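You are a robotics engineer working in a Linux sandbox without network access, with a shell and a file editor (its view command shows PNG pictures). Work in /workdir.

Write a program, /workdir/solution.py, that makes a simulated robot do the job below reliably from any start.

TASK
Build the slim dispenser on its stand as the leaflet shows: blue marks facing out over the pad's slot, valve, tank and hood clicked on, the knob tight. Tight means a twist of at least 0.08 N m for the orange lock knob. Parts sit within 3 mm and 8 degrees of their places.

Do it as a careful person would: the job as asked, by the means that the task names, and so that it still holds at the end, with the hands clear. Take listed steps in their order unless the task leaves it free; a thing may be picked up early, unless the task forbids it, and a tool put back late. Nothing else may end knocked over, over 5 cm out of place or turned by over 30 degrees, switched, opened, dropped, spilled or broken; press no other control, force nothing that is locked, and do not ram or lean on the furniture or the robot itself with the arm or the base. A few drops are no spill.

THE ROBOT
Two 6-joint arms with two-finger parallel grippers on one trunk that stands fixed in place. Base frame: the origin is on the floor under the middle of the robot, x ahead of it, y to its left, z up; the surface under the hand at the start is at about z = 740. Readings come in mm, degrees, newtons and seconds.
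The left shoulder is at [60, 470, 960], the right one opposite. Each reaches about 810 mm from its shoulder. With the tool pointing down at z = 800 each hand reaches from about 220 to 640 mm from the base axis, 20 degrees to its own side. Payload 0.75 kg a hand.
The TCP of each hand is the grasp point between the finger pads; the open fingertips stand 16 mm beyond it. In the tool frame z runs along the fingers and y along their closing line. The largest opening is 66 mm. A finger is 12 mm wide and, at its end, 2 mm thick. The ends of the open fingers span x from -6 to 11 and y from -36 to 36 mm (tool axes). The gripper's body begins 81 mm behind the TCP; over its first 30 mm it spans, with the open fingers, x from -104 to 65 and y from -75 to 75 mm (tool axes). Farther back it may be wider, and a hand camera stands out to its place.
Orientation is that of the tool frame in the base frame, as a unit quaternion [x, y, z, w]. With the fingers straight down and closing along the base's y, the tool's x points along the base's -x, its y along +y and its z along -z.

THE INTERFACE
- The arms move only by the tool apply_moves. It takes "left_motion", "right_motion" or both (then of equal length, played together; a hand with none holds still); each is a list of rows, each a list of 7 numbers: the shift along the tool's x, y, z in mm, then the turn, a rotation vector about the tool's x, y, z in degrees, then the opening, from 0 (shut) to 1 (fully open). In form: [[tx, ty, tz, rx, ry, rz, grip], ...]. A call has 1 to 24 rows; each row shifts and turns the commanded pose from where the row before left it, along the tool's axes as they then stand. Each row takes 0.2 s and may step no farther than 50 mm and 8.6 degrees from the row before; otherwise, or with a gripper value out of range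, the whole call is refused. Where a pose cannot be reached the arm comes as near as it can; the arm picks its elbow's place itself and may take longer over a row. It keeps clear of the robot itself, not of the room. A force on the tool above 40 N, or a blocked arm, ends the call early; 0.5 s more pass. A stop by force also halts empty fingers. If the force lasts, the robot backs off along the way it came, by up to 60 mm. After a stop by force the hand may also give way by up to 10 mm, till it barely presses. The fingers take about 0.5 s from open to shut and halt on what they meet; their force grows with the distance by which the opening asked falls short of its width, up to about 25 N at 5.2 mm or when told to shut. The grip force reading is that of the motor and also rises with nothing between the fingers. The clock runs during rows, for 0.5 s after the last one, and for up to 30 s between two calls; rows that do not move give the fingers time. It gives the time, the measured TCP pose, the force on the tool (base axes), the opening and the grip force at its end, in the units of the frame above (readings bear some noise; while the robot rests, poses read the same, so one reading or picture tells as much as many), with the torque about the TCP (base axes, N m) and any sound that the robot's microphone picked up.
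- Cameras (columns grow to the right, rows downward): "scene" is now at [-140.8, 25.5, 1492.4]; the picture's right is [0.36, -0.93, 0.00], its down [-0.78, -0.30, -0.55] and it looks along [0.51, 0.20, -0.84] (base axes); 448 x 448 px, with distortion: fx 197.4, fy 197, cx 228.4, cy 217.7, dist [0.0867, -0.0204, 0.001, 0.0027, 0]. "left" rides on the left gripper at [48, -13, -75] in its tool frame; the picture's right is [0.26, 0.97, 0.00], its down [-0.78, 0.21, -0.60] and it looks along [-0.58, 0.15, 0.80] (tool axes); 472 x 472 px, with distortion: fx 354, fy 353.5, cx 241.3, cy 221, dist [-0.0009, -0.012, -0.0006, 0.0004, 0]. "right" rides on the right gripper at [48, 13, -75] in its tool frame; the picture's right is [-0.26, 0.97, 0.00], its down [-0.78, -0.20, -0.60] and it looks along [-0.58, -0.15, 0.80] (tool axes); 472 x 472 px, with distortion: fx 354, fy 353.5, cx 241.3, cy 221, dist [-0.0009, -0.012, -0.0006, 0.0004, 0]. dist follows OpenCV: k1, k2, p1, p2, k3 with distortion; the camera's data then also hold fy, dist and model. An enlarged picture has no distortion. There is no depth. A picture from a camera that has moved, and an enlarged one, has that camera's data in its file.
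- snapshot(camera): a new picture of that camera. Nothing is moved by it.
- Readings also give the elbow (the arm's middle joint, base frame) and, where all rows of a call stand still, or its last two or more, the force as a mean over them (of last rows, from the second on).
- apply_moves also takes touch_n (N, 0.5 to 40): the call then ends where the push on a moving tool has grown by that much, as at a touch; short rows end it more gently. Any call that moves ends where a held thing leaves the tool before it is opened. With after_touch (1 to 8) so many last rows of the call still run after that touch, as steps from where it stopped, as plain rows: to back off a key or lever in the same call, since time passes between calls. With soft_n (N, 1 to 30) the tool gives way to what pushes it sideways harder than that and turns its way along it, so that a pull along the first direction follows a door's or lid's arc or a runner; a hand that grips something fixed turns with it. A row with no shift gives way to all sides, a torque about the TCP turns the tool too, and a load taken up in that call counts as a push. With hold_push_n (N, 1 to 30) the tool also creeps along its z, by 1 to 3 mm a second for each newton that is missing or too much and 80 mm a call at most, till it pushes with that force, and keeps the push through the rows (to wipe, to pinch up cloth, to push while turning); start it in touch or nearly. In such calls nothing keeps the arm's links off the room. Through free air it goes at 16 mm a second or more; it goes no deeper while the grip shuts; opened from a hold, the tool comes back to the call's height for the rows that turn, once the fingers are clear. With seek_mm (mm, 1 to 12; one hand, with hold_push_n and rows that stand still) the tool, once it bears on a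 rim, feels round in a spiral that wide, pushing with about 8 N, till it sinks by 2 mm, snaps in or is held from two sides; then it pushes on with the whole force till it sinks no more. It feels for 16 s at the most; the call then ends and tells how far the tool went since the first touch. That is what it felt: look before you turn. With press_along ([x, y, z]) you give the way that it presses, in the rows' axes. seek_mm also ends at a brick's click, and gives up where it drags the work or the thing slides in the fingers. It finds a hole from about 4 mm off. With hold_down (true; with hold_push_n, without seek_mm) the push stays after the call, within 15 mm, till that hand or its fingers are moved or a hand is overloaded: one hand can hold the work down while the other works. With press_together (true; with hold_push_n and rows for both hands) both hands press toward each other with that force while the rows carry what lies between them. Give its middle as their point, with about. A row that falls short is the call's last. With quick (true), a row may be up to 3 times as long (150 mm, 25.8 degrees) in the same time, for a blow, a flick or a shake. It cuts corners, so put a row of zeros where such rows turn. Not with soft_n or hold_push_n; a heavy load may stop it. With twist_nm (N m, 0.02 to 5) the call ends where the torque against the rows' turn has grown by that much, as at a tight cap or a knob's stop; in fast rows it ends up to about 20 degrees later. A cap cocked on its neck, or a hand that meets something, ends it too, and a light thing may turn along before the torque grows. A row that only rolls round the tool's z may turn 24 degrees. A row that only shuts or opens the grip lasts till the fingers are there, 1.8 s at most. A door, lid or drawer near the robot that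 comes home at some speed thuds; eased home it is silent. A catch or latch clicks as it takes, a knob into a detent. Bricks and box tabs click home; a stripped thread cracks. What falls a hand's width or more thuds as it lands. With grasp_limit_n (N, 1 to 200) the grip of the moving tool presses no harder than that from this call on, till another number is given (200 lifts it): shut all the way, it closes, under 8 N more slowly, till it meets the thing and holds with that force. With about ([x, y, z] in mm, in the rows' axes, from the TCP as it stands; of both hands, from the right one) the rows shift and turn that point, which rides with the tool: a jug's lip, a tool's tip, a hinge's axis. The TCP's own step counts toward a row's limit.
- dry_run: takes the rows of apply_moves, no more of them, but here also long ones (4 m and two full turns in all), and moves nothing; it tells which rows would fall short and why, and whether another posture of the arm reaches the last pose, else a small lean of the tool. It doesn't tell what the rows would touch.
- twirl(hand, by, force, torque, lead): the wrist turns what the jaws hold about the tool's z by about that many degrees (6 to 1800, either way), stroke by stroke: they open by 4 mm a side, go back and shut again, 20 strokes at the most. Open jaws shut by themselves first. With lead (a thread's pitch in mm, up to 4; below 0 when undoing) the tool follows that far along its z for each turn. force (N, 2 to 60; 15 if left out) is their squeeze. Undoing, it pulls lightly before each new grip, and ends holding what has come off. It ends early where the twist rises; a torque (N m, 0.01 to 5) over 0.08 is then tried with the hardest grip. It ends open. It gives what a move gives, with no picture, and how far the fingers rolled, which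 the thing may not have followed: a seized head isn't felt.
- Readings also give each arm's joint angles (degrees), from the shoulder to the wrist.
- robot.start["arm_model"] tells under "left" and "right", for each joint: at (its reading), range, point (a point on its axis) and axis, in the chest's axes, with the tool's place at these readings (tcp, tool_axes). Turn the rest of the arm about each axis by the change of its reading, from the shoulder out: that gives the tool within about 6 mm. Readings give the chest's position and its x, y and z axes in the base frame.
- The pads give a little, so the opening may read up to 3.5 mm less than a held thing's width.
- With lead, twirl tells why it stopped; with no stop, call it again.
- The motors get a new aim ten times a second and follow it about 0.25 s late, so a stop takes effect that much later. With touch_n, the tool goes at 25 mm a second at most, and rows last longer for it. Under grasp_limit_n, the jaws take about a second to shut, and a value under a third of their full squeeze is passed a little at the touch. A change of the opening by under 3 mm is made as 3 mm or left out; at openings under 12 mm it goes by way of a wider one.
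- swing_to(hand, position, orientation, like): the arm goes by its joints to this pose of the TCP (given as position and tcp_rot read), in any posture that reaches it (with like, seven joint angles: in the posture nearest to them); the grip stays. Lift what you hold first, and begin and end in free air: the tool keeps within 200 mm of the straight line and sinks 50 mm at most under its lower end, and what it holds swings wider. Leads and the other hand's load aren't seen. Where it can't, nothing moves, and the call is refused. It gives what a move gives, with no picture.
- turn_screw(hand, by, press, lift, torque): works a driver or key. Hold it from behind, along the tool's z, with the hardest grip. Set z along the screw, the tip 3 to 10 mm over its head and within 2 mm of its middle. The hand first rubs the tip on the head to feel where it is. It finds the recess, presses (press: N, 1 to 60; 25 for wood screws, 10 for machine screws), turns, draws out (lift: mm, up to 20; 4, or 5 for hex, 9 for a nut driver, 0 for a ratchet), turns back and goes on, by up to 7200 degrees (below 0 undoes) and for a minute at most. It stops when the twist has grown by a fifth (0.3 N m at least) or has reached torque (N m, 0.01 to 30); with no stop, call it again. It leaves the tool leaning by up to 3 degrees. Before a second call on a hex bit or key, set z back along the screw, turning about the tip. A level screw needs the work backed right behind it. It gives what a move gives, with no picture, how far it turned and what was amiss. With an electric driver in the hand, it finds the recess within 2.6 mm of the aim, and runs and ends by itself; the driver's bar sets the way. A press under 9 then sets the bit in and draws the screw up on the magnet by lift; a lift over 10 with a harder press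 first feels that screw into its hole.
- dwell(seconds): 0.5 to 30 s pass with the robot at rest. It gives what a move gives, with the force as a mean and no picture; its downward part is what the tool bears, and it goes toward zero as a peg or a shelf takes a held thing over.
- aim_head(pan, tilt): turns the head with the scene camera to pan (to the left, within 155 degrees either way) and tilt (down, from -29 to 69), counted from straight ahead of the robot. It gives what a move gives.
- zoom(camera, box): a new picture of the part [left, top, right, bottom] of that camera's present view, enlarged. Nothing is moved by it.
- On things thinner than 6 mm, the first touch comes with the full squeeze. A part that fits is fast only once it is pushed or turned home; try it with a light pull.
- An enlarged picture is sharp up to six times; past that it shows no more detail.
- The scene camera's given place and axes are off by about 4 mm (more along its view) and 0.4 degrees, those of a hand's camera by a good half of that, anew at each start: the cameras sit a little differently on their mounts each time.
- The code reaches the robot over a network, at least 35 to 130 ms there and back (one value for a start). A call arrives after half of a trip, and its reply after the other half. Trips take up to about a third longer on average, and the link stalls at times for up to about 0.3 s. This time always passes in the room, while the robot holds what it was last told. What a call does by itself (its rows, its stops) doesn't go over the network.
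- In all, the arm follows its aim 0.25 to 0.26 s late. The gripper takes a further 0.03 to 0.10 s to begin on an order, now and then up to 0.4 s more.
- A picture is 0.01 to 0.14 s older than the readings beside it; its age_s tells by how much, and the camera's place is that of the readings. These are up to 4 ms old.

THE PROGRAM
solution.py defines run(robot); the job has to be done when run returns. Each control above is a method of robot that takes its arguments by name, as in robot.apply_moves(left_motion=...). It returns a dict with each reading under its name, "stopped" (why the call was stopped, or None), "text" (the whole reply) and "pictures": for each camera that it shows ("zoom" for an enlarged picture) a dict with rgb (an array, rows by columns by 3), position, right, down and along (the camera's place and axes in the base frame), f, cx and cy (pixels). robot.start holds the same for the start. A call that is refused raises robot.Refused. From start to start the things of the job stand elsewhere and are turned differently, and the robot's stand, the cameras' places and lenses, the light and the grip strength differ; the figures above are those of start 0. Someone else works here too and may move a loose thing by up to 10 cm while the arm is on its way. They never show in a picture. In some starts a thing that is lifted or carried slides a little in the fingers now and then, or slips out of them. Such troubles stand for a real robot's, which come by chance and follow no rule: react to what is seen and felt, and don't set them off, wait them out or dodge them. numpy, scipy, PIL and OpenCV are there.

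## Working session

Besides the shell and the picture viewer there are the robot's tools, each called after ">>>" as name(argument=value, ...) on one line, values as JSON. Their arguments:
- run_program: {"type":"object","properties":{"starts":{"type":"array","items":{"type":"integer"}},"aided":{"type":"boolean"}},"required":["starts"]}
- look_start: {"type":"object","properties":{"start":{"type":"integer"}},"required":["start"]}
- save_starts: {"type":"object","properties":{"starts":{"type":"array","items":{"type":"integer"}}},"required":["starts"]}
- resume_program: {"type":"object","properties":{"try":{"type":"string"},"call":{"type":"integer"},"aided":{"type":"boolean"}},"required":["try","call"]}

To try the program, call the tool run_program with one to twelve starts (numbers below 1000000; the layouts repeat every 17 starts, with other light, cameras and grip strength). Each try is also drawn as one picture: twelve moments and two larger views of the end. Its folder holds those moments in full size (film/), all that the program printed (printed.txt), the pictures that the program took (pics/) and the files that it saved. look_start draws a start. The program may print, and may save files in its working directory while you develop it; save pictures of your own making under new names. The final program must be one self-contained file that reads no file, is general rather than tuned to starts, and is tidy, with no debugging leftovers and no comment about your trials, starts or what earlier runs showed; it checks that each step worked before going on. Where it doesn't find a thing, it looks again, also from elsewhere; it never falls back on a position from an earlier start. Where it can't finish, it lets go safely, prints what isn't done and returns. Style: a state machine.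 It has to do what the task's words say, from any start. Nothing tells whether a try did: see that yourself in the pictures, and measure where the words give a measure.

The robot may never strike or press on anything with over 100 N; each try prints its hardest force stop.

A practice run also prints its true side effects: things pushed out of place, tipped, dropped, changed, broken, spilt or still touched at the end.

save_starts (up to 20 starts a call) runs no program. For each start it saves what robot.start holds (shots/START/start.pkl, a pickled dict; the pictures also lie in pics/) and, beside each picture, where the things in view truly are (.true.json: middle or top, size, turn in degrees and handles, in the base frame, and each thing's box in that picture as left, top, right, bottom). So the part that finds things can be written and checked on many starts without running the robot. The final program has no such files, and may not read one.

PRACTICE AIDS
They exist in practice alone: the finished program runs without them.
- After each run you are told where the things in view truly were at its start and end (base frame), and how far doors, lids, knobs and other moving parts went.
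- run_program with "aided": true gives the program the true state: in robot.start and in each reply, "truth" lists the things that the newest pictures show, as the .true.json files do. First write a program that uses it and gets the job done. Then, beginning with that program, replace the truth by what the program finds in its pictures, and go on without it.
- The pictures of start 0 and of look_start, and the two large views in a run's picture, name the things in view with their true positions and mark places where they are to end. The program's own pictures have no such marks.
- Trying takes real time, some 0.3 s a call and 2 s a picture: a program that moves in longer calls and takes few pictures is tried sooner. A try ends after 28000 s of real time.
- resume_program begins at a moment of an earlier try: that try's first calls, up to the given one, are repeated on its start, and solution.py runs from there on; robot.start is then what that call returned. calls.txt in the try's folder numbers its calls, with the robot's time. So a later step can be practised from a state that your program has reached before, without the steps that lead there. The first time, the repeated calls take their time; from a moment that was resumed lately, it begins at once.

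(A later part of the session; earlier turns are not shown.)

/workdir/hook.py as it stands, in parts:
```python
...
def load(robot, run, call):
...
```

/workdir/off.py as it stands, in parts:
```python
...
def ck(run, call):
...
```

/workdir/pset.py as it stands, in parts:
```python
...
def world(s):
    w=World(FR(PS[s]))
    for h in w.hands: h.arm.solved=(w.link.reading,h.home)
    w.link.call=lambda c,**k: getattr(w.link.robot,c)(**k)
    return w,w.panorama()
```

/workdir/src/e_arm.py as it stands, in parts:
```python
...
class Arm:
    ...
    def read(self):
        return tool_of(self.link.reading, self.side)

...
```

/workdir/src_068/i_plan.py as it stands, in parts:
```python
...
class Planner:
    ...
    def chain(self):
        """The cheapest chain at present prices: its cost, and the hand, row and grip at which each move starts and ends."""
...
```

>>> run_program(starts=[104,105,106,107,108,109,111,112,113,114,115,116], aided=true)

```text
start 104: the program ran to its end; ended at 1128 s after 850 calls; force stops 0; side effects: none; picture: runs/069_start104/film.png
truly, at the start (base frame, mm): white nozzle middle [371.0, 28.0, 760.0], turned 140.0 degrees; blue pump middle [375.0, -150.0, 784.0], turned -90.0 degrees; grey push pad middle [485.0, -105.0, 775.0], turned -90.0 degrees; yellow strainer middle [548.0, -35.0, 758.0], turned 92.0 degrees; red valve middle [375.0, -200.0, 776.0], turned -90.0 degrees; dispenser tank body middle [491.0, 191.0, 768.0], turned 64.0 degrees; tank hood middle [577.0, 357.0, 757.0], turned -77.0 degrees; orange lock knob middle [370.0, 106.0, 747.0], turned 50.0 degrees; dispenser leaflet middle [695.0, 38.0, 873.0], turned -90.0 degrees
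truly, at the end (base frame, mm): white nozzle middle [470.0, 40.0, 782.0], turned -131.0 degrees; blue pump middle [470.0, 40.0, 812.0], turned -163.0 degrees; grey push pad middle [429.0, 40.0, 807.0], turned -90.0 degrees; yellow strainer middle [469.0, 40.0, 919.0], turned 91.0 degrees; dispenser tank body middle [470.0, 40.0, 852.0], turned -91.0 degrees; tank hood middle [470.0, 40.0, 935.0], turned -91.0 degrees; orange lock knob middle [470.0, 40.0, 950.0], turned 135.0 degrees; blue cartridge middle [450.0, 520.0, 772.0], turned -90.0 degrees; chrome push cap middle [490.0, 690.0, 861.0], turned -90.0 degrees
truly, parts that move: light switch rocker turns from -7 (shut) to 7 (open) degrees: 7 at the start, 7 to 7 on the way, 7 at the end
The dispenser is built.
catches 3 twists [0.13, 0.13, 0.18, 0.15] strokes 21 4
SETBACKS | DROP valve | carry:the valve slipped | DROP pad | align:the pad slipped | DROP hood | carry:the hood slipped | DROP knob | carry:the knob slipped

start 105: the program ran to its end; ended at 1927 s after 1357 calls; force stops 0; side effects: none; picture: runs/069_start105/film.png
truly, at the start (base frame, mm): white nozzle middle [583.0, -214.0, 760.0], turned 34.0 degrees; blue pump middle [425.0, -200.0, 784.0], turned -90.0 degrees; grey push pad middle [535.0, -155.0, 775.0], turned -90.0 degrees; yellow strainer middle [414.0, -81.0, 758.0], turned 160.0 degrees; red valve middle [425.0, -250.0, 776.0], turned -90.0 degrees; dispenser tank body middle [376.0, 305.0, 768.0], turned -2.0 degrees; tank hood middle [507.0, 302.0, 757.0], turned 7.0 degrees; orange lock knob middle [357.0, 119.0, 747.0], turned 76.0 degrees; dispenser leaflet middle [703.0, 81.0, 873.0], turned -83.0 degrees
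truly, at the end (base frame, mm): grey push pad middle [479.0, -10.0, 807.0], turned -89.0 degrees; yellow strainer middle [520.0, -10.0, 919.0], turned -163.0 degrees; dispenser tank body middle [520.0, -10.0, 852.0], turned -91.0 degrees; tank hood middle [520.0, -10.0, 935.0], turned -91.0 degrees; orange lock knob middle [520.0, -10.0, 950.0], turned -169.0 degrees; chrome push cap middle [540.0, 640.0, 861.0], turned -90.0 degrees; blue cartridge middle [500.0, 470.0, 772.0], turned -90.0 degrees
truly, parts that move: light switch rocker turns from -7 (shut) to 7 (open) degrees: 7 at the start, 7 to 7 on the way, 7 at the end
The dispenser is built.
catches 3 twists [0.15, 0.17] strokes 25 2
SETBACKS | DROP valve | carry:the valve slipped | approach:the valve is not where it was | grasp:the valve is not where it was | DROP pad | carry:the pad slipped | DROP strainer | align:the strainer slipped | scout:the strainer is nowhere to be seen | scout:the strainer is nowhere to be seen | scout:the strainer is nowhere to be seen | carry:the strainer slipped | slid hood 0.71>0.80 11mm | DROP knob | carry:the knob slipped | carry:the knob slipped

start 106: the program ran to its end; ended at 1377 s after 968 calls; force stops 0; side effects: none; picture: runs/069_start106/film.png
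truly, at the start (base frame, mm): white nozzle middle [330.0, -211.0, 760.0], turned 49.0 degrees; blue pump middle [325.0, -100.0, 784.0], turned -90.0 degrees; grey push pad middle [435.0, -55.0, 775.0], turned -90.0 degrees; yellow strainer middle [293.0, 27.0, 758.0], turned -18.0 degrees; red valve middle [325.0, -150.0, 776.0], turned -90.0 degrees; dispenser tank body middle [340.0, 264.0, 768.0], turned 67.0 degrees; tank hood middle [306.0, 119.0, 757.0], turned 44.0 degrees; orange lock knob middle [465.0, 206.0, 747.0], turned -160.0 degrees; dispenser leaflet middle [639.0, 90.0, 873.0], turned -90.0 degrees
truly, at the end (base frame, mm): grey push pad middle [377.0, 90.0, 808.0], turned -90.0 degrees; yellow strainer middle [420.0, 90.0, 919.0], turned -10.0 degrees; dispenser tank body middle [420.0, 90.0, 852.0], turned -91.0 degrees; tank hood middle [420.0, 90.0, 935.0], turned 89.0 degrees; orange lock knob middle [420.0, 90.0, 950.0], turned -22.0 degrees; blue cartridge middle [400.0, 570.0, 772.0], turned -90.0 degrees; chrome push cap middle [440.0, 740.0, 861.0], turned -90.0 degrees
truly, parts that move: light switch rocker turns from -7 (shut) to 7 (open) degrees: 7 at the start, 7 to 7 on the way, 7 at the end
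The dispenser is built.
catches 3 twists [0.11, 0.07, 0.12, 0.13, 0.16, 0.17] strokes 16 6
SETBACKS | grasp:the fingers missed the tank | carry:the tank slipped | DROP pad | carry:the pad slipped | DROP hood | align:the hood slipped | press:the hood is not on its seat | DROP knob | carry:the knob slipped

start 107: the program ran to its end; ended at 2196 s after 630 calls; force stops 0; side effects: sd tank on the floor; picture: runs/069_start107/film.png
truly, at the start (base frame, mm): white nozzle middle [510.0, -241.0, 760.0], turned 144.0 degrees; blue pump middle [425.0, -200.0, 784.0], turned -90.0 degrees; grey push pad middle [535.0, -155.0, 775.0], turned -90.0 degrees; yellow strainer middle [701.0, 289.0, 758.0], turned 122.0 degrees; red valve middle [425.0, -250.0, 776.0], turned -90.0 degrees; dispenser tank body middle [387.0, 56.0, 768.0], turned -179.0 degrees; tank hood middle [405.0, 367.0, 757.0], turned 54.0 degrees; orange lock knob middle [513.0, 101.0, 747.0], turned 19.0 degrees; dispenser leaflet middle [700.0, 9.0, 873.0], turned -95.0 degrees
truly, at the end (base frame, mm): blue pump middle [520.0, -11.0, 812.0], turned -146.0 degrees; grey push pad middle [535.0, -155.0, 775.0], turned -90.0 degrees; yellow strainer middle [701.0, 289.0, 758.0], turned 122.0 degrees; red valve middle [520.0, -11.0, 832.0], turned -136.0 degrees; dispenser tank body middle [647.0, -281.0, 28.0], turned 45.0 degrees; tank hood middle [405.0, 367.0, 757.0], turned 54.0 degrees; orange lock knob middle [513.0, 101.0, 747.0], turned 19.0 degrees; chrome push cap middle [540.0, 640.0, 861.0], turned -90.0 degrees; blue cartridge middle [500.0, 470.0, 772.0], turned -90.0 degrees
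Not fitted: tank, pad, strainer, hood, knob; the tank is nowhere to be seen.
catches 1 twists [] strokes 0 0
SETBACKS | DROP pump | carry:the pump slipped | DROP tank | carry:the tank slipped | scout:the tank is nowhere to be seen | scout:the tank is nowhere to be seen | scout:the tank is nowhere to be seen | scout:the tank is nowhere to be seen | scout:the tank is nowhere to be seen | scout:the tank is nowhere to be seen | scout:the tank is nowhere to be seen | scout:the tank is nowhere to be seen | scout:the tank is nowhere to be seen

start 108: the program ran to its end; ended at 967 s after 610 calls; force stops 0; side effects: none; picture: runs/069_start108/film.png
truly, at the start (base frame, mm): white nozzle middle [253.0, 210.0, 760.0], turned -94.0 degrees; blue pump middle [325.0, -100.0, 784.0], turned -90.0 degrees; grey push pad middle [435.0, -55.0, 775.0], turned -90.0 degrees; yellow strainer middle [500.0, 15.0, 758.0], turned 102.0 degrees; red valve middle [325.0, -150.0, 776.0], turned -90.0 degrees; dispenser tank body middle [282.0, 368.0, 768.0], turned 73.0 degrees; tank hood middle [336.0, 216.0, 757.0], turned -122.0 degrees; orange lock knob middle [321.0, 37.0, 747.0], turned -151.0 degrees; dispenser leaflet middle [639.0, 90.0, 873.0], turned -90.0 degrees
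truly, at the end (base frame, mm): white nozzle middle [420.0, 90.0, 782.0], turned -46.0 degrees; grey push pad middle [435.0, -55.0, 775.0], turned -90.0 degrees; yellow strainer middle [500.0, 15.0, 758.0], turned 102.0 degrees; dispenser tank body middle [475.0, 234.0, 768.0], turned 36.0 degrees; tank hood middle [336.0, 216.0, 757.0], turned -122.0 degrees; orange lock knob middle [321.0, 37.0, 747.0], turned -151.0 degrees; blue cartridge middle [400.0, 570.0, 772.0], turned -90.0 degrees; chrome push cap middle [440.0, 740.0, 861.0], turned -90.0 degrees
truly, parts that move: light switch rocker turns from -7 (shut) to 7 (open) degrees: 7 at the start, 7 to 7 on the way, 7 at the end
Not fitted: valve, tank, pad, strainer, hood, knob; the valve is nowhere to be seen.
catches 1 twists [] strokes 0 0
SETBACKS | DROP valve | align:the valve slipped | DROP tank | align:the tank slipped | scout:the valve is nowhere to be seen | scout:the valve is nowhere to be seen | scout:the valve is nowhere to be seen | scout:the valve is nowhere to be seen | scout:the valve is nowhere to be seen | scout:the valve is nowhere to be seen | scout:the valve is nowhere to be seen | scout:the valve is nowhere to be seen | scout:the valve is nowhere to be seen

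start 109: the program ran to its end; ended at 1108 s after 720 calls; force stops 0; side effects: none; picture: runs/069_start109/film.png
truly, at the start (base frame, mm): white nozzle middle [455.0, -85.0, 760.0], turned 122.0 degrees; blue pump middle [375.0, -50.0, 784.0], turned -90.0 degrees; grey push pad middle [485.0, -5.0, 775.0], turned -90.0 degrees; yellow strainer middle [508.0, 449.0, 758.0], turned -174.0 degrees; red valve middle [375.0, -100.0, 776.0], turned -90.0 degrees; dispenser tank body middle [367.0, 116.0, 768.0], turned -81.0 degrees; tank hood middle [349.0, 324.0, 757.0], turned -92.0 degrees; orange lock knob middle [290.0, 260.0, 747.0], turned -54.0 degrees; dispenser leaflet middle [657.0, 171.0, 873.0], turned -92.0 degrees
truly, at the end (base frame, mm): blue pump middle [545.0, 66.0, 777.0], turned -76.0 degrees; grey push pad middle [483.0, -6.0, 776.0], turned -90.0 degrees; yellow strainer middle [508.0, 449.0, 758.0], turned -174.0 degrees; dispenser tank body middle [531.0, 38.0, 777.0], turned -177.0 degrees; tank hood middle [349.0, 324.0, 757.0], turned -92.0 degrees; orange lock knob middle [290.0, 260.0, 747.0], turned -54.0 degrees; blue cartridge middle [450.0, 620.0, 772.0], turned -90.0 degrees; chrome push cap middle [490.0, 790.0, 861.0], turned -90.0 degrees
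truly, parts that move: light switch rocker turns from -7 (shut) to 7 (open) degrees: 7 at the start, 7 to 7 on the way, 7 at the end
Not fitted: valve, tank, pad, strainer, hood, knob; the valve is nowhere to be seen.
catches 1 twists [] strokes 0 0
SETBACKS | DROP valve | align:the valve slipped | approach:the tank is not where it was | approach:the tank is not where it was | approach:the tank is not where it was | approach:the tank is not where it was | verify:the tank is not on its seat | scout:the valve is nowhere to be seen | scout:the valve is nowhere to be seen | scout:the valve is nowhere to be seen | scout:the valve is nowhere to be seen | scout:the valve is nowhere to be seen

start 111: the program ran to its end; ended at 1440 s after 1055 calls; force stops 0; side effects: none; picture: runs/069_start111/film.png
truly, at the start (base frame, mm): white nozzle middle [439.0, -43.0, 760.0], turned -172.0 degrees; blue pump middle [375.0, -150.0, 784.0], turned -90.0 degrees; grey push pad middle [485.0, -105.0, 775.0], turned -90.0 degrees; yellow strainer middle [313.0, -133.0, 758.0], turned -160.0 degrees; red valve middle [375.0, -200.0, 776.0], turned -90.0 degrees; dispenser tank body middle [320.0, 21.0, 768.0], turned -67.0 degrees; tank hood middle [427.0, 175.0, 757.0], turned 107.0 degrees; orange lock knob middle [347.0, 181.0, 747.0], turned 20.0 degrees; dispenser leaflet middle [654.0, -47.0, 873.0], turned -88.0 degrees
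truly, at the end (base frame, mm): white nozzle middle [470.0, 41.0, 782.0], turned 50.0 degrees; grey push pad middle [429.0, 40.0, 807.0], turned -90.0 degrees; dispenser tank body middle [470.0, 40.0, 852.0], turned -91.0 degrees; tank hood middle [470.0, 40.0, 935.0], turned 89.0 degrees; orange lock knob middle [470.0, 40.0, 950.0], turned -27.0 degrees; blue cartridge middle [450.0, 520.0, 772.0], turned -90.0 degrees; chrome push cap middle [490.0, 690.0, 861.0], turned -90.0 degrees
truly, parts that move: light switch rocker turns from -7 (shut) to 7 (open) degrees: 7 at the start, 7 to 7 on the way, 7 at the end
The dispenser is built.
catches 3 twists [0.08, 0.09, 0.13, 0.15, 0.18] strokes 19 5
SETBACKS | DROP nozzle | align:the nozzle slipped | DROP tank | carry:the tank slipped | slid tank 0.60>0.69 4mm | DROP pad | align:the pad slipped | DROP knob | align:the knob slipped | approach:the knob is not where it was

start 112: the program ran to its end; ended at 1295 s after 951 calls; force stops 0; side effects: none; picture: runs/069_start112/film.png
truly, at the start (base frame, mm): white nozzle middle [342.0, -18.0, 749.0], turned -72.0 degrees; blue pump middle [325.0, -200.0, 784.0], turned -90.0 degrees; grey push pad middle [435.0, -155.0, 775.0], turned -90.0 degrees; yellow strainer middle [303.0, -2.0, 758.0], turned -166.0 degrees; red valve middle [325.0, -250.0, 776.0], turned -90.0 degrees; dispenser tank body middle [429.0, 86.0, 768.0], turned 3.0 degrees; tank hood middle [327.0, 317.0, 757.0], turned -164.0 degrees; orange lock knob middle [320.0, 105.0, 747.0], turned 150.0 degrees; dispenser leaflet middle [621.0, -13.0, 873.0], turned -90.0 degrees; blue cartridge middle [400.0, 470.0, 772.0], turned -90.0 degrees
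truly, at the end (base frame, mm): white nozzle middle [420.0, -10.0, 782.0], turned 95.0 degrees; grey push pad middle [379.0, -10.0, 807.0], turned -90.0 degrees; yellow strainer middle [420.0, -11.0, 919.0], turned 149.0 degrees; dispenser tank body middle [420.0, -10.0, 852.0], turned -91.0 degrees; tank hood middle [420.0, -10.0, 935.0], turned -91.0 degrees; orange lock knob middle [420.0, -10.0, 950.0], turned -76.0 degrees; chrome push cap middle [440.0, 640.0, 861.0], turned -90.0 degrees; blue cartridge middle [400.0, 470.0, 772.0], turned -90.0 degrees; push tap leaflet middle [639.0, 640.0, 873.0], turned -90.0 degrees
truly, parts that move: light switch rocker turns from -7 (shut) to 7 (open) degrees: 7 at the start, 7 to 7 on the way, 7 at the end
The dispenser is built.
catches 3 twists [0.12, 0.1, 0.14, 0.11, 0.14, 0.14] strokes 20 9
SETBACKS | DROP strainer | carry:the strainer slipped | DROP nozzle | align:the nozzle slipped | approach:the strainer is not where it was

start 113: the program ran to its end; ended at 1280 s after 968 calls; force stops 0; side effects: none; picture: runs/069_start113/film.png
truly, at the start (base frame, mm): white nozzle middle [545.0, -143.0, 760.0], turned 88.0 degrees; blue pump middle [375.0, -250.0, 784.0], turned -90.0 degrees; grey push pad middle [485.0, -205.0, 775.0], turned -90.0 degrees; yellow strainer middle [405.0, -155.0, 758.0], turned -65.0 degrees; red valve middle [375.0, -300.0, 776.0], turned -90.0 degrees; dispenser tank body middle [341.0, 50.0, 768.0], turned -78.0 degrees; tank hood middle [573.0, 224.0, 757.0], turned 52.0 degrees; orange lock knob middle [477.0, 91.0, 747.0], turned -106.0 degrees; blue cartridge middle [450.0, 420.0, 772.0], turned -90.0 degrees; dispenser leaflet middle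 [689.0, -60.0, 873.0], turned -90.0 degrees
truly, at the end (base frame, mm): grey push pad middle [427.0, -60.0, 808.0], turned -90.0 degrees; dispenser tank body middle [470.0, -60.0, 852.0], turned -91.0 degrees; tank hood middle [470.0, -60.0, 935.0], turned 89.0 degrees; orange lock knob middle [470.0, -60.0, 950.0], turned -44.0 degrees; chrome push cap middle [490.0, 590.0, 861.0], turned -90.0 degrees; blue cartridge middle [450.0, 420.0, 772.0], turned -90.0 degrees
truly, parts that move: light switch rocker turns from -7 (shut) to 7 (open) degrees: 7 at the start, 7 to 7 on the way, 7 at the end
The dispenser is built.
catches 3 twists [0.13, 0.12, 0.14, 0.17, 0.18] strokes 21 5
SETBACKS | DROP nozzle | align:the nozzle slipped | DROP pump | align:the pump slipped | DROP valve | align:the valve slipped | DROP strainer | align:the strainer slipped | grasp:the hood is not where it was | slid hood 0.54>0.69 2mm | DROP knob | carry:the knob slipped

start 114: the program ran to its end; ended at 1717 s after 1127 calls; force stops 0; side effects: none; picture: runs/069_start114/film.png
truly, at the start (base frame, mm): white nozzle middle [385.0, 29.0, 760.0], turned -54.0 degrees; blue pump middle [375.0, -100.0, 784.0], turned -90.0 degrees; grey push pad middle [485.0, -55.0, 775.0], turned -90.0 degrees; yellow strainer middle [293.0, 82.0, 758.0], turned -106.0 degrees; red valve middle [375.0, -150.0, 776.0], turned -90.0 degrees; dispenser tank body middle [467.0, 187.0, 768.0], turned 12.0 degrees; tank hood middle [325.0, 230.0, 757.0], turned -51.0 degrees; orange lock knob middle [448.0, 282.0, 747.0], turned -150.0 degrees; dispenser leaflet middle [695.0, 79.0, 873.0], turned -89.0 degrees; blue cartridge middle [450.0, 570.0, 772.0], turned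 -90.0 degrees
truly, at the end (base frame, mm): grey push pad middle [428.0, 90.0, 807.0], turned -90.0 degrees; dispenser tank body middle [470.0, 90.0, 852.0], turned -90.0 degrees; tank hood middle [470.0, 90.0, 935.0], turned -90.0 degrees; orange lock knob middle [470.0, 90.0, 950.0], turned 24.0 degrees; blue cartridge middle [450.0, 570.0, 772.0], turned -90.0 degrees
truly, parts that move: light switch rocker turns from -7 (shut) to 7 (open) degrees: 7 at the start, 7 to 7 on the way, 7 at the end
The dispenser is built.
catches 3 twists [0.1, 0.1, 0.08, 0.16, 0.18] strokes 19 5
SETBACKS | DROP tank | carry:the tank slipped | DROP pad | carry:the pad slipped | DROP hood | align:the hood slipped | DROP knob | align:the knob slipped | grasp:the knob is not where it was | plan:no hand can take the knob | approach:the knob is not where it was | plan:no hand can take the knob | grasp:the knob is not where it was | plan:no hand can take the knob | approach:the knob is not where it was

start 115: the program ran to its end; ended at 140 s after 107 calls; force stops 0; side effects: none; picture: runs/069_start115/film.png
truly, at the start (base frame, mm): white nozzle middle [401.0, 98.0, 760.0], turned 37.0 degrees; blue pump middle [375.0, -250.0, 784.0], turned -90.0 degrees; grey push pad middle [485.0, -205.0, 775.0], turned -90.0 degrees; yellow strainer middle [327.0, 112.0, 758.0], turned 143.0 degrees; red valve middle [375.0, -300.0, 776.0], turned -90.0 degrees; dispenser tank body middle [509.0, 171.0, 768.0], turned -54.0 degrees; tank hood middle [324.0, 209.0, 757.0], turned 133.0 degrees; orange lock knob middle [496.0, 45.0, 747.0], turned 81.0 degrees; dispenser leaflet middle [689.0, -60.0, 873.0], turned -90.0 degrees; blue cartridge middle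 [450.0, 420.0, 772.0], turned -90.0 degrees
truly, at the end (base frame, mm): white nozzle middle [470.0, -60.0, 782.0], turned -1.0 degrees; blue pump middle [375.0, -250.0, 784.0], turned -90.0 degrees; grey push pad middle [485.0, -205.0, 775.0], turned -90.0 degrees; yellow strainer middle [327.0, 112.0, 758.0], turned 143.0 degrees; dispenser tank body middle [509.0, 171.0, 768.0], turned -54.0 degrees; tank hood middle [324.0, 209.0, 757.0], turned 133.0 degrees; orange lock knob middle [496.0, 45.0, 747.0], turned 81.0 degrees; dispenser leaflet middle [689.0, -60.0, 873.0], turned -90.0 degrees; chrome push cap middle [490.0, 590.0, 861.0], turned -90.0 degrees; blue cartridge middle [450.0, 420.0, 772.0], turned -90.0 degrees
Not fitted: nozzle, pump, valve, tank, pad, strainer, hood, knob; a pose lies out of reach.
catches 0 twists [] strokes 0 0
SETBACKS | DROP nozzle | align:the nozzle slipped | press:the nozzle is not on its seat | press:the right arm was stopped: right hand out of reach, approach | recover:a pose lies out of reach | recover:a pose lies out of reach | recover:a pose lies out of reach | recover:a pose lies out of reach | recover:a pose lies out of reach | recover:a pose lies out of reach | recover:a pose lies out of reach | recover:a pose lies out of reach | recover:a pose lies out of reach | recover:a pose lies out of reach | recover:a pose lies out of reach | let_go:a pose lies out of reach

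start 116: the program ran to its end; ended at 875 s after 563 calls; force stops 0; side effects: none; picture: runs/069_start116/film.png
truly, at the start (base frame, mm): white nozzle middle [383.0, 85.0, 760.0], turned -67.0 degrees; blue pump middle [375.0, -150.0, 784.0], turned -90.0 degrees; grey push pad middle [485.0, -105.0, 775.0], turned -90.0 degrees; yellow strainer middle [376.0, 188.0, 758.0], turned 66.0 degrees; red valve middle [375.0, -200.0, 776.0], turned -90.0 degrees; dispenser tank body middle [501.0, 142.0, 768.0], turned 159.0 degrees; tank hood middle [426.0, 355.0, 757.0], turned 118.0 degrees; orange lock knob middle [480.0, 260.0, 747.0], turned 73.0 degrees; dispenser leaflet middle [689.0, 40.0, 873.0], turned -90.0 degrees; blue cartridge middle [450.0, 520.0, 772.0], turned -90.0 degrees
truly, at the end (base frame, mm): white nozzle middle [470.0, 40.0, 782.0], turned -31.0 degrees; blue pump middle [469.0, 39.0, 812.0], turned 168.0 degrees; grey push pad middle [485.0, -105.0, 775.0], turned -90.0 degrees; yellow strainer middle [376.0, 188.0, 758.0], turned 66.0 degrees; red valve middle [412.0, -153.0, 751.0], turned 180.0 degrees; dispenser tank body middle [501.0, 142.0, 768.0], turned 159.0 degrees; tank hood middle [426.0, 355.0, 757.0], turned 118.0 degrees; orange lock knob middle [480.0, 260.0, 747.0], turned 73.0 degrees; blue cartridge middle [450.0, 520.0, 772.0], turned -90.0 degrees; chrome push cap middle [490.0, 690.0, 861.0], turned -90.0 degrees
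truly, parts that move: light switch rocker turns from -7 (shut) to 7 (open) degrees: 7 at the start, 7 to 7 on the way, 7 at the end
Not fitted: valve, tank, pad, strainer, hood, knob; the valve is nowhere to be seen.
catches 0 twists [] strokes 0 0
SETBACKS | DROP nozzle | carry:the nozzle slipped | DROP valve | carry:the valve slipped | scout:the valve is nowhere to be seen | plan:no hand can take the valve | scout:the valve is nowhere to be seen | plan:no hand can take the valve | scout:the valve is nowhere to be seen | plan:no hand can take the valve | scout:the valve is nowhere to be seen | scout:the valve is nowhere to be seen | scout:the valve is nowhere to be seen
```

```bash
cd /workdir; grep -n "" runs/069_start115/log.txt | sed -n '/INJECT/,$p' | cut -c1-210 | head -75
```

```text
58:INJECT nozzle align [468.6 -58.7 841.1]
59:  t55 r1 at[459.5 -56.3 869.1] lag[ 1.7 -0.2  7.8  1.2 -0.6  0. ] F[-1.2  0.2 -0.7] w38.9    
60:  t56 r1 at[460.  -55.1 868.9] lag[ 1.2 -1.4  8.   0.7 -0.3 -0.3] F[ 2.1  3.  -0.7] w0.0    
61:SETBACK the nozzle slipped
62:RECOVER cpu18 #42
63:SURVEY cpu18 #43
64:  t63 l22 at[ 290.2  470.9 1054.4] lag[0.7 1.1 0.9 1.4 0.4 0.7] F[2.3 0.2 1. ] w65.7    
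65:  t68 r20 at[ 296.3 -466.4 1050.6] lag[-2.9 -0.4  0.4 -0.6  0.5  0.1] F[1.9 0.3 0.9] w0.0    
66:      16 True tank s=0.88 p=1.00 v=1.00 d=[-0.3 -0.1  0.4 -0.1 -0.3 -0.1]  at[506.5 172.4 767.8]
67:      16 True hood s=0.86 p=1.00 v=1.00 d=[-0.  -0.   0.1 -0.  -0.   0. ]  at[321.  210.9 757. ]
68:      16 True pad s=0.91 p=0.99 v=0.77 d=[ 0.2 -0.1 -0.1 -0.1  0.1 -0. ]  at[ 482.3 -205.4  775.6]
69:      16 True strainer s=0.84 p=1.00 v=1.00 d=[ 0.2  0.1 -0.1 -0.1  0.1  0.8]  at[324.1 113.2 758.5]
70:      16 True pump s=0.70 p=1.00 v=1.00 d=[ 0.  -0.1 -0.  -0.1  0.   0. ]  at[ 371.9 -250.8  784.1]
71:      16 True knob s=0.83 p=1.00 v=1.00 d=[ 0.  -0.  -0.  -0.  -0.   1.7]  at[493.7  45.2 747. ]
72:      16 True valve s=0.83 p=0.97 v=1.00 d=[ 0.1 -0.2  0.  -0.1 -0.1  0. ]  at[ 372.  -301.   775.8]
73:PLAN cpu21 #51
74:PRESS nozzle [ 0.7 -0.5  0.1] 0 cpu21 #51
75:  t72 r1 at[ 294.7 -466.2 1050.1] lag[-1.3 -0.6  0.9 -0.8  0.   0. ] F[0.6 0.1 0.2] w17.0    
76:  t77 r18 at[467.3 -54.8 860.9] lag[-0.   4.2 -1.7  0.1 -0.1 -0. ] F[-3.9 -4.5 -0.1] w17.0    
77:      17 True stand s=0.80 p=1.00 v=0.72 d=[ 0.4  0.9 -1.3  0.6 -0.4  0.1] 
78:      17 True nozzle s=0.85 p=1.00 v=1.00 d=[-0.4 -0.2  1.9 -0.1 -0.   0.1]  seat[-1.1 -0.3  1.1] [-0.1  0.1  0.1]
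79:  t79 r5 at[470.7 -52.2 826.9] lag[-1.3 -2.1 -4.3  0.2  0.1 -0.2] F[ 0.9  1.1 -0.4] w17.0    
80:      18 True stand s=0.77 p=1.00 v=0.61 d=[ 0.   0.3  0.4 -0.2  0.1 -0. ] 
81:      18 True nozzle s=0.86 p=1.00 v=0.93 d=[-0.1 -0.   0.1 -0.1  0.1 -0.2]  seat[-1.1 -0.3  1.1] [-0.1  0.1 -0.1]
82:  t81 r2 at[470.1 -53.5 822.5] lag[-1.4 -1.4 -1.2  0.2  0.  -0.1] F[0.8 1.6 0.8] w17.0    
83:  t81 r1 at[469.7 -53.9 819.6] lag[-4.9  2.5 -0.5  0.3 -0.1 -0.1] F[2.1 3.6 0.2] w17.0    
84:  t82 r1 at[469.  -52.5 819.1] lag[-4.9  1.6 -3.2  0.2  0.1 -0.1] F[1.5 1.9 0.3] w17.0    
85:  t83 r1 at[468.9 -52.7 818.1] lag[-4.9  1.6 -4.   0.1  0.1 -0.1] F[2.9 2.  6.7] w17.0    
86:  t84 r1 at[469.1 -52.6 818.1] lag[-5.1  1.5 -5.6  0.   0.2 -0.1] F[2.8 2.  8. ] w17.0    
87:  t85 r1 at[469.2 -52.4 818.1] lag[-5.4  1.2 -7.1  0.   0.3 -0.1] F[0.6 0.1 7.7] w17.0    
88:  t86 r4 at[469.2 -52.3 818.1] lag[ -3.7  -2.6 -10.7  -0.8   0.7  -0.1] F[-3.4 -2.9  5.8] w17.0    
89:  t87 r1 at[469.8 -51.6 818.1] lag[ 1.  -1.9 -6.4 -0.2  0.1 -0.2] F[-6.2 -6.5  5.8] w17.0    
90:  t88 r4 at[470.1 -51.4 817.7] lag[ -6.5  -5.7 -20.7  -1.2   1.2  -0.1] F[-3.6 -4.  13.8] w17.0    
91:  t90 r4 at[470.3 -51.1 817.8] lag[ -3.6  -2.4 -10.9  -0.5   0.5  -0.2] F[-2.5 -2.   8.9] w17.0    
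92:  t92 r7 at[473.4 -49.  876.8] lag[-1.4  1.2  0.6  0.5 -0.2  0. ] F[-2.6 -3.  -0.3] w17.0    
93:VERIFY nozzle [1.2 1.1 0.1] 0 cpu23 #67
94:      19 True stand s=0.79 p=0.98 v=0.73 d=[ 3.7  3.4  2.3  0.3 -0.2  0.1] 
95:      19 True nozzle s=0.84 p=1.00 v=1.00 d=[ 1.   0.8  0.7  0.  -0.1  0. ]  seat[-0.1  0.4  1.6] [-0.1  0.1 -0.1]
96:PRESS nozzle [0.4 1.6 0.1] 0 cpu23 #68
97:  t94 r1 at[474.1 -48.1 878.3] lag[-2.1  0.3 -0.9  0.2 -0.1  0. ] F[-3.  -2.8  0.2] w17.0    
98:  t95 r1 at[472.  -48.3 863.8] lag[ 1.8 -1.7 12.8  1.5 -1.2 -0.3] F[ 4.3  5.3 -0.4] w17.0    
99:      20 False stand s=0.13 p=0.65 v=0.71 d=[-0.2 -0.4 -0.7 -0.   0.3  0.1] 
100:      20 False nozzle s=0.19 p=0.55 v=1.00 d=[-0.6 -1.2 -0.3 -0.1  0.3 -0.1]  seat[-0.1  0.4  1.6] [-0.1  0.1 -0.1]
101:      21 False stand s=0.14 p=0.66 v=0.72 d=[-1.3  0.8 -0.7 -0.2 -0.3  0.2] 
102:      21 True nozzle s=0.87 p=1.00 v=0.93 d=[-10.   -9.7 -12.5  -1.7   1.7  -0.2]  seat[-10.6  -9.6 -10. ] [-1.7  1.7 -0.2]
103:SETBACK the nozzle is not on its seat
104:RECOVER cpu25 #72
105:SURVEY cpu25 #72
106:  t101 r19 at[ 290.9 -466.5 1045. ] lag[-3.7 -2.  -1.5 -0.7  0.  -0.7] F[2.3 0.1 0.5] w17.0    
107:      22 True tank s=0.88 p=1.00 v=1.00 d=[-0.2 -0.1  0.3 -0.1 -0.3 -0.1]  at[509.2 175.6 767.8]
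108:      22 True hood s=0.87 p=1.00 v=1.00 d=[-0. -0.  0. -0. -0. -0.]  at[323.5 213.8 757. ]
109:      22 True pad s=0.91 p=0.99 v=0.77 d=[ 0.1 -0.1 -0.1 -0.   0.  -0. ]  at[ 485.3 -202.2  775.6]
110:      22 True strainer s=0.84 p=1.00 v=1.00 d=[ 0.1  0.  -0.1 -0.1  0.1  1.1]  at[326.7 116.2 758.5]
111:      22 True pump s=0.71 p=1.00 v=1.00 d=[ 0.  -0.  -0.  -0.1  0.   0. ]  at[ 374.9 -247.7  784.1]
112:      22 True knob s=0.82 p=1.00 v=1.00 d=[ 0. -0. -0. -0. -0. -1.]  at[496.3  48.4 747. ]
113:      22 True valve s=0.83 p=0.97 v=1.00 d=[ 0.1 -0.1 -0.  -0.1 -0.1  0. ]  at[ 375.1 -298.   775.8]
114:      seek nozzle False None
115:PLAN cpu33 #79
116:PRESS nozzle [ 0.6 -0.2  0.2] 0 cpu33 #79
117:  t110 r1 at[ 289.5 -466.6 1044.1] lag[-2.3 -1.9 -0.6 -0.7  0.  -0.6] F[ 1.3 -0.4  0.7] w17.0    
118:  t115 r19 at[470.7 -51.5 861.4] lag[-0.   2.3 -0.7  0.3 -0.3  0.2] F[-4.3 -5.  -0.4] w17.0    
119:      23 True stand s=0.66 p=1.00 v=0.71 d=[-1.6 -1.9 -2.1 -0.1  1.2 -0. ] 
120:      23 True nozzle s=0.84 p=1.00 v=1.00 d=[-1.  -0.3  1.3  0.  -0.6 -0.4]  seat[-1.1  0.3  1. ] [-0.  -0.4 -0.3]
121:  t117 r5 at[471.3 -51.6 829.3] lag[-1.2 -4.2 -5.3 -0.1  0.6 -0.2] F[-0.3 -0.3  1.1] w17.0    
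122:      24 True stand s=0.77 p=1.00 v=0.64 d=[-0.2  0.1 -0.3 -0.1 -0.6 -0.1] 
123:      24 True nozzle s=0.89 p=1.00 v=0.94 d=[ 0.8  0.1  0.  -0.   0.2  0. ]  seat[-0.7  0.3  1.1] [ 0.  -0.2 -0.3]
124:  t118 r2 at[470.  -53.4 821.6] lag[-0.7 -3.2 -1.6  0.2  0.2 -0.2] F[1.4 1.6 0.8] w17.0    
125:  t119 r1 at[470.2 -53.4 821.4] lag[-1.  -3.2 -4.7  0.2  0.2 -0.2] F[-1.1 -1.6  0.6] w17.0    
126:  t120 r1 at[470.6 -53.1 820.2] lag[-1.2 -3.4 -5.3  0.1  0.2 -0.2] F[-1.6 -1.   1.7] w17.0    
127:  t121 r1 at[470.8 -53.  818.3] lag[-1.6 -3.6 -4.9  0.   0.4 -0.2] F[2.3 3.4 5.5] w17.0    
128:  t122 r1 at[470.8 -53.  818.3] lag[-1.8 -3.8 -5.7  0.   0.4 -0.2] F[2.1 1.5 5.5] w17.0    
129:  t122 r1 at[470.9 -53.  818.2] lag[-2.1 -4.1 -6.4 -0.1  0.5 -0.2] F[1.8 3.6 7.8] w17.0    
130:  t124 r4 at[470.5 -53.5 818.1] lag[ -3.5  -4.4 -11.5  -0.7   0.8  -0.1] F[-4.3 -3.1  6.2] w17.0    
131:  t125 r1 at[470.7 -53.3 818.1] lag[ 1.7 -3.6 -6.8 -0.1  0.1 -0.2] F[-4.7 -3.5  4.4] w17.0    
132:  t126 r4 at[471.4 -52.6 817.9] lag[ -6.9  -8.3 -21.7  -1.9   1.7  -0. ] F[ 2.3  2.2 11.7] w17.0    
```

View /workdir/runs/069_start115/film.png

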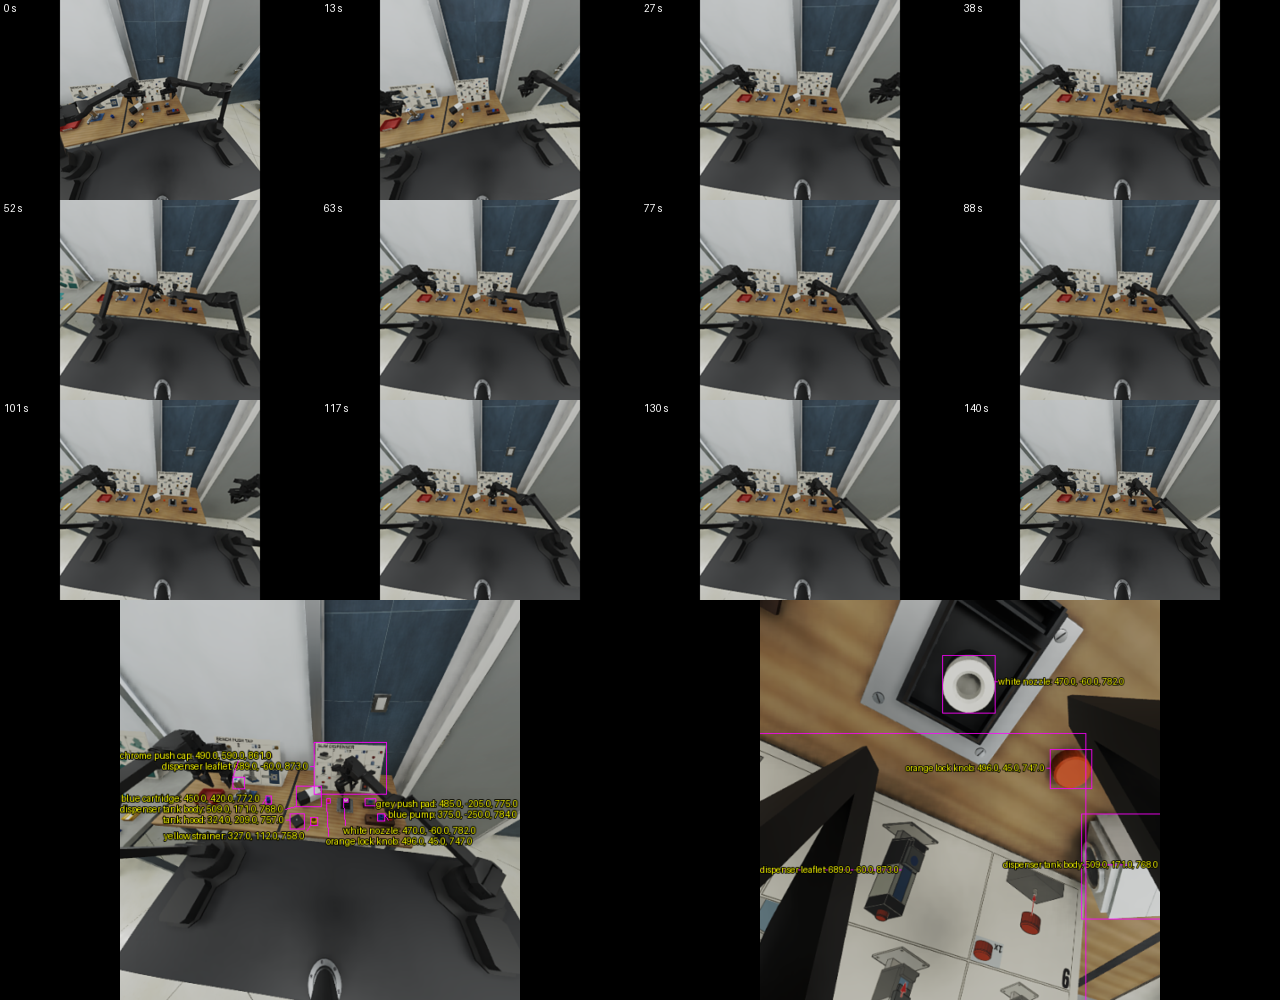

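```bash
cd /workdir; sed -n 133,160p runs/069_start115/log.txt | cut -c1-230; cat > t65.py <<'EOF'
exec(open('off.py').read())
import pickle
for f in sorted(glob.glob('runs/069_start115/ck/r00[6-9]*')+glob.glob('runs/069_start115/ck/r01*'))[:14]:
    r=pickle.load(open(f,'rb')); print(f.split('/')[-1], np.round(r['right_joint angles'],1), r['right_position'], r.get('stopped'))
b=ck('069_start115',67); h=b.world.hands[1]; print(h.chain.low if hasattr(h.chain,'low') else h.chain.__dict__.keys()); print(h.q, h.joints.offsets)
EOF
python t65.py; cat src/d_kin.py; sed -n 62,166p src/e_arm.py
```

```text
  t128 r4 at[471.4 -52.7 818. ] lag[ -3.5  -4.4 -11.7  -0.6   0.9  -0.2] F[-3.7 -2.4  6.7] w17.0    
  t130 r7 at[475.9 -49.1 871.1] lag[-1.   0.3  6.3  0.6  0.1 -0.4] F[-1.6 -3.6  0.2] w17.0    
SETBACK the right arm was stopped: right hand out of reach, approached as far as the arm can: row 7 (row 7: joint 2 at its end (1 is at the shoulder); short by 6.0 mm and 0.0 degrees)
RECOVER cpu35 #95
  t130 r1 at[476.4 -48.  873.1] lag[-0.5 -1.1 -2.  -0.4 -0.   0. ] F[-2.4 -2.3  0.3] w31.1    
SETBACK a pose lies out of reach
RECOVER cpu35 #96
  t131 r1 at[477.2 -47.4 873.9] lag[-1.3 -1.7 -2.8 -0.4  0.1 -0.1] F[-0.3  1.1  0.9] w44.9    
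SETBACK a pose lies out of reach
RECOVER cpu35 #97
  t132 r1 at[476.1 -48.7 871.2] lag[-0.2 -0.4 -0.1 -0.2 -0.2  0. ] F[-1.9 -2.4  0.4] w59.0    
SETBACK a pose lies out of reach
RECOVER cpu35 #98
  t133 r1 at[476.4 -48.8 868.5] lag[-0.5 -0.3  2.6 -0.  -0.3 -0. ] F[-0.6  0.  -0.3] w65.9    
SETBACK a pose lies out of reach
RECOVER cpu35 #99
  t134 r1 at[476.4 -48.9 868.5] lag[-0.5 -0.2  2.6 -0.  -0.3 -0. ] F[-0.9  0.  -1.7] w65.9    
SETBACK a pose lies out of reach
RECOVER cpu35 #100
  t135 r1 at[476.4 -48.9 868.6] lag[-0.5 -0.2  2.5 -0.1 -0.1  0. ] F[-1.7 -1.  -0.7] w65.9    
SETBACK a pose lies out of reach
RECOVER cpu35 #101
  t136 r1 at[476.5 -48.9 868.7] lag[-0.6 -0.2  2.4 -0.1 -0.1  0. ] F[-1.4 -0.9  0.1] w65.9    
SETBACK a pose lies out of reach
RECOVER cpu35 #102
  t136 r1 at[476.5 -48.9 868.7] lag[-0.6 -0.2  2.4 -0.1 -0.1  0.1] F[-0.7 -1.4 -0.2] w65.9    
SETBACK a pose lies out of reach
RECOVER cpu35 #103
r0067_verify_nozzle.pkl [45.3 63.7  0.  19.1  0.8 98.   2.2] [473.4, -49.0, 876.8] None
r0068_press_nozzle.pkl [45.3 63.7  0.  19.1  0.8 98.   2.2] [473.4, -49.0, 876.8] None
r0072_recover_nozzle.pkl [45.3 57.3  0.  34.3  1.1 86.9  2.3] [472.0, -48.3, 863.8] None
r0072_survey_nozzle.pkl [45.3 57.3  0.  34.3  1.1 86.9  2.3] [472.0, -48.3, 863.8] None
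r0079_plan_nozzle.pkl [ -0.5 -25.8   0.  118.    1.5  85.5   2.1] [290.9, -466.5, 1045.0] None
r0079_press_nozzle.pkl [ -0.5 -25.8   0.  118.    1.5  85.5   2.1] [290.9, -466.5, 1045.0] None
r0095_recover_nozzle.pkl [44.9 64.9  0.  17.9  1.3 98.   1.7] [475.9, -49.1, 871.1] None
r0096_recover_nozzle.pkl [44.9 65.7  0.  15.9  1.4 99.   1.7] [476.4, -48.0, 873.1] None
r0097_recover_nozzle.pkl [44.9 66.7  0.  13.9  1.4 99.8  1.7] [477.2, -47.4, 873.9] None
r0098_recover_nozzle.pkl [44.9 65.6  0.  16.4  1.4 98.8  1.7] [476.1, -48.7, 871.2] None
r0099_recover_nozzle.pkl [44.9 65.6  0.  17.   1.3 98.2  1.8] [476.4, -48.8, 868.5] None
r0100_recover_nozzle.pkl [44.9 65.6  0.  17.   1.3 98.3  1.8] [476.4, -48.9, 868.5] None
r0101_recover_nozzle.pkl [44.9 65.6  0.  17.   1.3 98.3  1.8] [476.4, -48.9, 868.6] None
r0102_recover_nozzle.pkl [44.9 65.6  0.  16.9  1.3 98.3  1.8] [476.5, -48.9, 868.7] None
dict_keys(['at', 'limits', 'points', 'axes', 'home', 'shoulder', 'upper', 'lower', 'wrist', 'bend', 'rise', 'azimuth', 'forearm', 'outward'])
[45.4 64.  18.7 -0.3 99.7 -0. ] [ 0.1  0.1 -0.2 -1.1  1.6 -2.2]
# --------------------------------------------------------------------------- arm kinematics

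TURNING = [0, 1, 3, 4, 5, 6]        # the joints that move, out of the seven that are read


class Chain:
    """Six turning joints with a ball wrist, in the base frame."""

    def __init__(self, model, chest):
        self.at = np.array(model['at'], float)[TURNING]
        self.limits = np.array(model['range'], float)[TURNING]
        self.points = apply(chest, np.array(model['point'], float)[TURNING])
        self.axes = np.array([unit(chest[:3, :3] @ a) for a in np.array(model['axis'], float)[TURNING]])
        u, _, vt = np.linalg.svd(np.array(model['tool_axes'], float).T)
        self.home = chest @ pose(model['tcp'], u @ vt)
        self.shoulder, elbow, wrist = self.points[1], self.points[2], self.points[4]
        self.upper, self.lower = np.linalg.norm(elbow - self.shoulder), np.linalg.norm(wrist - elbow)
        self.wrist = apply(inv(self.home), wrist)
        self.bend = angle(elbow - self.shoulder, wrist - elbow)
        self.rise = 90 - angle(elbow - self.shoulder, UP)
        self.azimuth = heading(wrist - self.shoulder)
        self.forearm = np.c_[self.axes[3], self.axes[2], np.cross(self.axes[3], self.axes[2])]
        self.outward = np.sign(self.axes[3] @ (wrist - elbow))

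    def links(self, q):
        """How each link has moved from its place in the model."""
        T, moves = np.eye(4), []
        for point, axis, change in zip(self.points, self.axes, q - self.at):
            R = turn(axis * change)
            T = T @ pose(point - R @ point, R)
            moves.append(T)
        return moves

    def tool(self, q):
        return self.links(q)[-1] @ self.home

    def jacobian(self, q):
        """Shift (mm) and turn (degrees) of the tool per degree of each joint."""
        moves = self.links(q)
        tcp = (moves[-1] @ self.home)[:3, 3]
        axes = np.array([T[:3, :3] @ a for T, a in zip(moves, self.axes)])
        points = np.array([apply(T, p) for T, p in zip(moves, self.points)])
        return np.r_[np.radians(np.cross(axes, tcp - points)).T, axes.T]

    def solve(self, T):
        """Joint angles for one pose or many, elbow up and wrist bent down; NaN where a pose lies out of reach."""
        R = T[..., :3, :3]
        reach = R @ self.wrist + T[..., :3, 3] - self.shoulder
        far = np.linalg.norm(reach, axis=-1)
        far = np.where((120 < far) & (far < self.upper + self.lower - 0.5), far, np.nan)
        bend = np.degrees(np.arccos((far ** 2 - self.upper ** 2 - self.lower ** 2) / (2 * self.upper * self.lower)))
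        rise = np.degrees(np.arcsin(reach[..., 2] / far)
                          + np.arccos((far ** 2 + self.upper ** 2 - self.lower ** 2) / (2 * far * self.upper)))
        waist = wrap(heading(reach) - self.azimuth) * np.sign(self.axes[0, 2])
        shoulder, elbow = self.rise - rise, bend - self.bend
        arm = turns_about(self.axes[0], waist) @ turns_about(self.axes[1], shoulder + elbow)
        along, out, side = np.moveaxis((R[..., None, :, 2] @ arm @ self.forearm)[..., 0, :] * self.outward, -1, 0)
        roll = np.degrees(np.arctan2(out, -side)) - self.at[3]
        pitch = np.degrees(np.arccos(np.clip(along, -1, 1))) - self.at[4]
        bent = arm @ turns_about(self.axes[3], roll) @ turns_about(self.axes[4], pitch)
        x, turned = self.home[:3, 0], (R[..., None, :, 0] @ bent)[..., 0, :]
        twist = wrap(self.at[5] + np.degrees(np.arctan2(turned @ np.cross(self.axes[5], x), turned @ x))) - self.at[5]
        return self.at + np.stack([waist, shoulder, elbow, roll, pitch, twist], -1)


def chest_of(reading):
    return pose(reading['chest position'], np.array(reading['chest axes'], float).T)


def tool_of(reading, side):
    return pose(reading[side + '_position'], Rotation.from_quat(reading[side + '_tcp_rot']).as_matrix())
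        return tool_of(self.link.reading, self.side)

    @property
    def width(self):
        return float(self.reading('grip_width'))

    @property
    def force(self):
        return self.reading('wrist_force')

    @property
    def q(self):
        if self.solved[0] is not self.link.reading:
            q = self.chain.solve(self.read)
            self.solved = self.link.reading, self.reading('joint angles')[TURNING] if np.isnan(q).any() else q
        return self.solved[1]

    def friction(self, q):
        """Degrees by which each moving joint usually trails its aim; the shoulder's share grows with its load."""
        wrist = apply(self.chain.tool(q), self.chain.wrist) - self.chain.shoulder
        return np.array([0.26, 0.1 + 0.0015 * np.hypot(wrist[0], wrist[1]), 0.42, 0.15, 0.1, 0.15])

    def lead(self, q, ways):
        return self.sag + self.scale * self.friction(q) * ways

    def aim_for(self, q, lead):
        return nudged(self.chain.tool(q), self.chain.jacobian(q) @ lead)

    def learn(self, moved):
        J = self.chain.jacobian(self.q)
        slopes = np.c_[J, J * self.friction(self.q) * self.ways]
        self.cover += np.diag(np.r_[np.full(6, min(0.035 + 0.012 * moved, 0.4)), np.full(6, 0.01)] ** 2)
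        gain = self.cover @ slopes.T @ np.linalg.inv(slopes @ self.cover @ slopes.T + JITTER)
        step = gain @ (twist_between(self.read, self.aim) - J @ self.lead(self.q, self.ways))
        self.sag, self.scale = self.sag + step[:6], np.clip(self.scale + step[6:], 0.5, 1.8)
        self.cover -= gain @ slopes @ self.cover

    def send(self, aims, **options):
        """Plays the poses as rows. Returns why the robot ended early, or None."""
        poses = []
        for T in aims:
            poses += line(poses[-1] if poses else self.aim, T, 49.0, 8.5)
        for first in range(0, len(poses), 24):
            rows = []
            for T in poses[first:first + 24]:
                step = inv(self.aim) @ T
                rows.append([*map(float, step[:3, 3]), *map(float, turn_of(step)), float(self.grip)])
                self.aim = T
            reply = self.link.call('apply_moves', **{self.side + '_motion': rows}, **options)
            trouble = reply['stopped'] or next((l for l in reply['text'].split('\n') if 'out of reach' in l), None)
            if trouble:
                self.aim, self.sag, self.ways = self.read, np.zeros(6), np.zeros(6)
                self.cover[:6, :6] += np.eye(6) * 0.5 ** 2
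                return trouble
        return None

    def follow(self, postures, **options):
        """Takes the joints through the postures."""
        start = last = self.q
        aims = []
        for q in postures:
            self.ways = np.where(np.abs(q - last) > 0.005, np.sign(q - last), self.ways)
            aims.append(self.aim_for(q, self.lead(q, self.ways)))
            last = q
        trouble = self.send(aims, **options)
        if not trouble and not self.touching:
            self.learn(np.abs(self.q - start)[:3].sum() + 0.2 * np.abs(self.q - start)[3:].sum())
        return trouble

    def creep(self, point, step, mm):
        """Moves a point of the tool by a small step. The aim is only shifted, as that is far more exact than turning
        it; the shift is the one that works out best once each joint has taken up its slack."""
        J, band = self.chain.jacobian(self.q), self.scale * self.friction(self.q)
        effect = (lever(self.read[:3, :3] @ point) @ J)[:3] * np.array([[1], [1], [0.4]])
        doubt = (0.12 * band) ** 2 * (effect ** 2).sum(0)
        grid = np.array(list(product(np.linspace(-1, 1, 13), repeat=3)))
        best = step
        for reach in (24, 8, 2.5, 0.8, 0.2):
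            shifts = best + reach * grid
            taut = self.ways + shifts @ np.linalg.inv(J)[:, :3].T / band
            ways = np.clip(taut, -1, 1)
            miss = ((taut - ways) * band) @ effect.T - step * (1, 1, 0.4)
            chosen = np.argmin((miss ** 2).sum(1) + (ways - self.ways) ** 2 @ doubt + 1e-3 * (shifts ** 2).sum(1))
            best = shifts[chosen]
        self.ways = ways[chosen]
        rows = int(np.linalg.norm(step) / mm) + 1
        return self.send([pose(best * (i + 1) / rows) @ self.aim for i in range(rows)])

    def push(self, force, shifted, rows=4):
        """Builds up a force (N, base frame) so far from where the tool is, by giving each joint the deflection that it takes."""
        torque = np.degrees(self.chain.jacobian(self.q)[:3].T @ force) / 1000
        self.ways, self.touching = np.clip(torque / (0.3 * STIFFNESS * self.friction(self.q)), -1, 1), True
        aim = pose(shifted) @ self.aim_for(self.q, self.lead(self.q, self.ways) + torque / STIFFNESS)
        return self.send([blend(self.aim, aim, (i + 1) / rows) for i in range(rows)])

    def sweep(self, q_from, q_to, mm=35.0):
        """Postures along the straight way in joint space, a row apart."""
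        probe = [self.chain.tool(q_from + s * (q_to - q_from)) for s in np.linspace(0, 1, 9)]
        steps = np.array([gap(a, b) for a, b in zip(probe, probe[1:])]).max(0) * 8
        n = int(max(1, np.ceil(steps[0] / mm), np.ceil(steps[1] / 7.0)))
        return list(np.linspace(q_from, q_to, n + 1)[1:])

    def set_opening(self, mm, **options):
        self.grip = float(np.clip(mm / WIDEST, 0, 1))
        return self.send([self.aim], **options)
```

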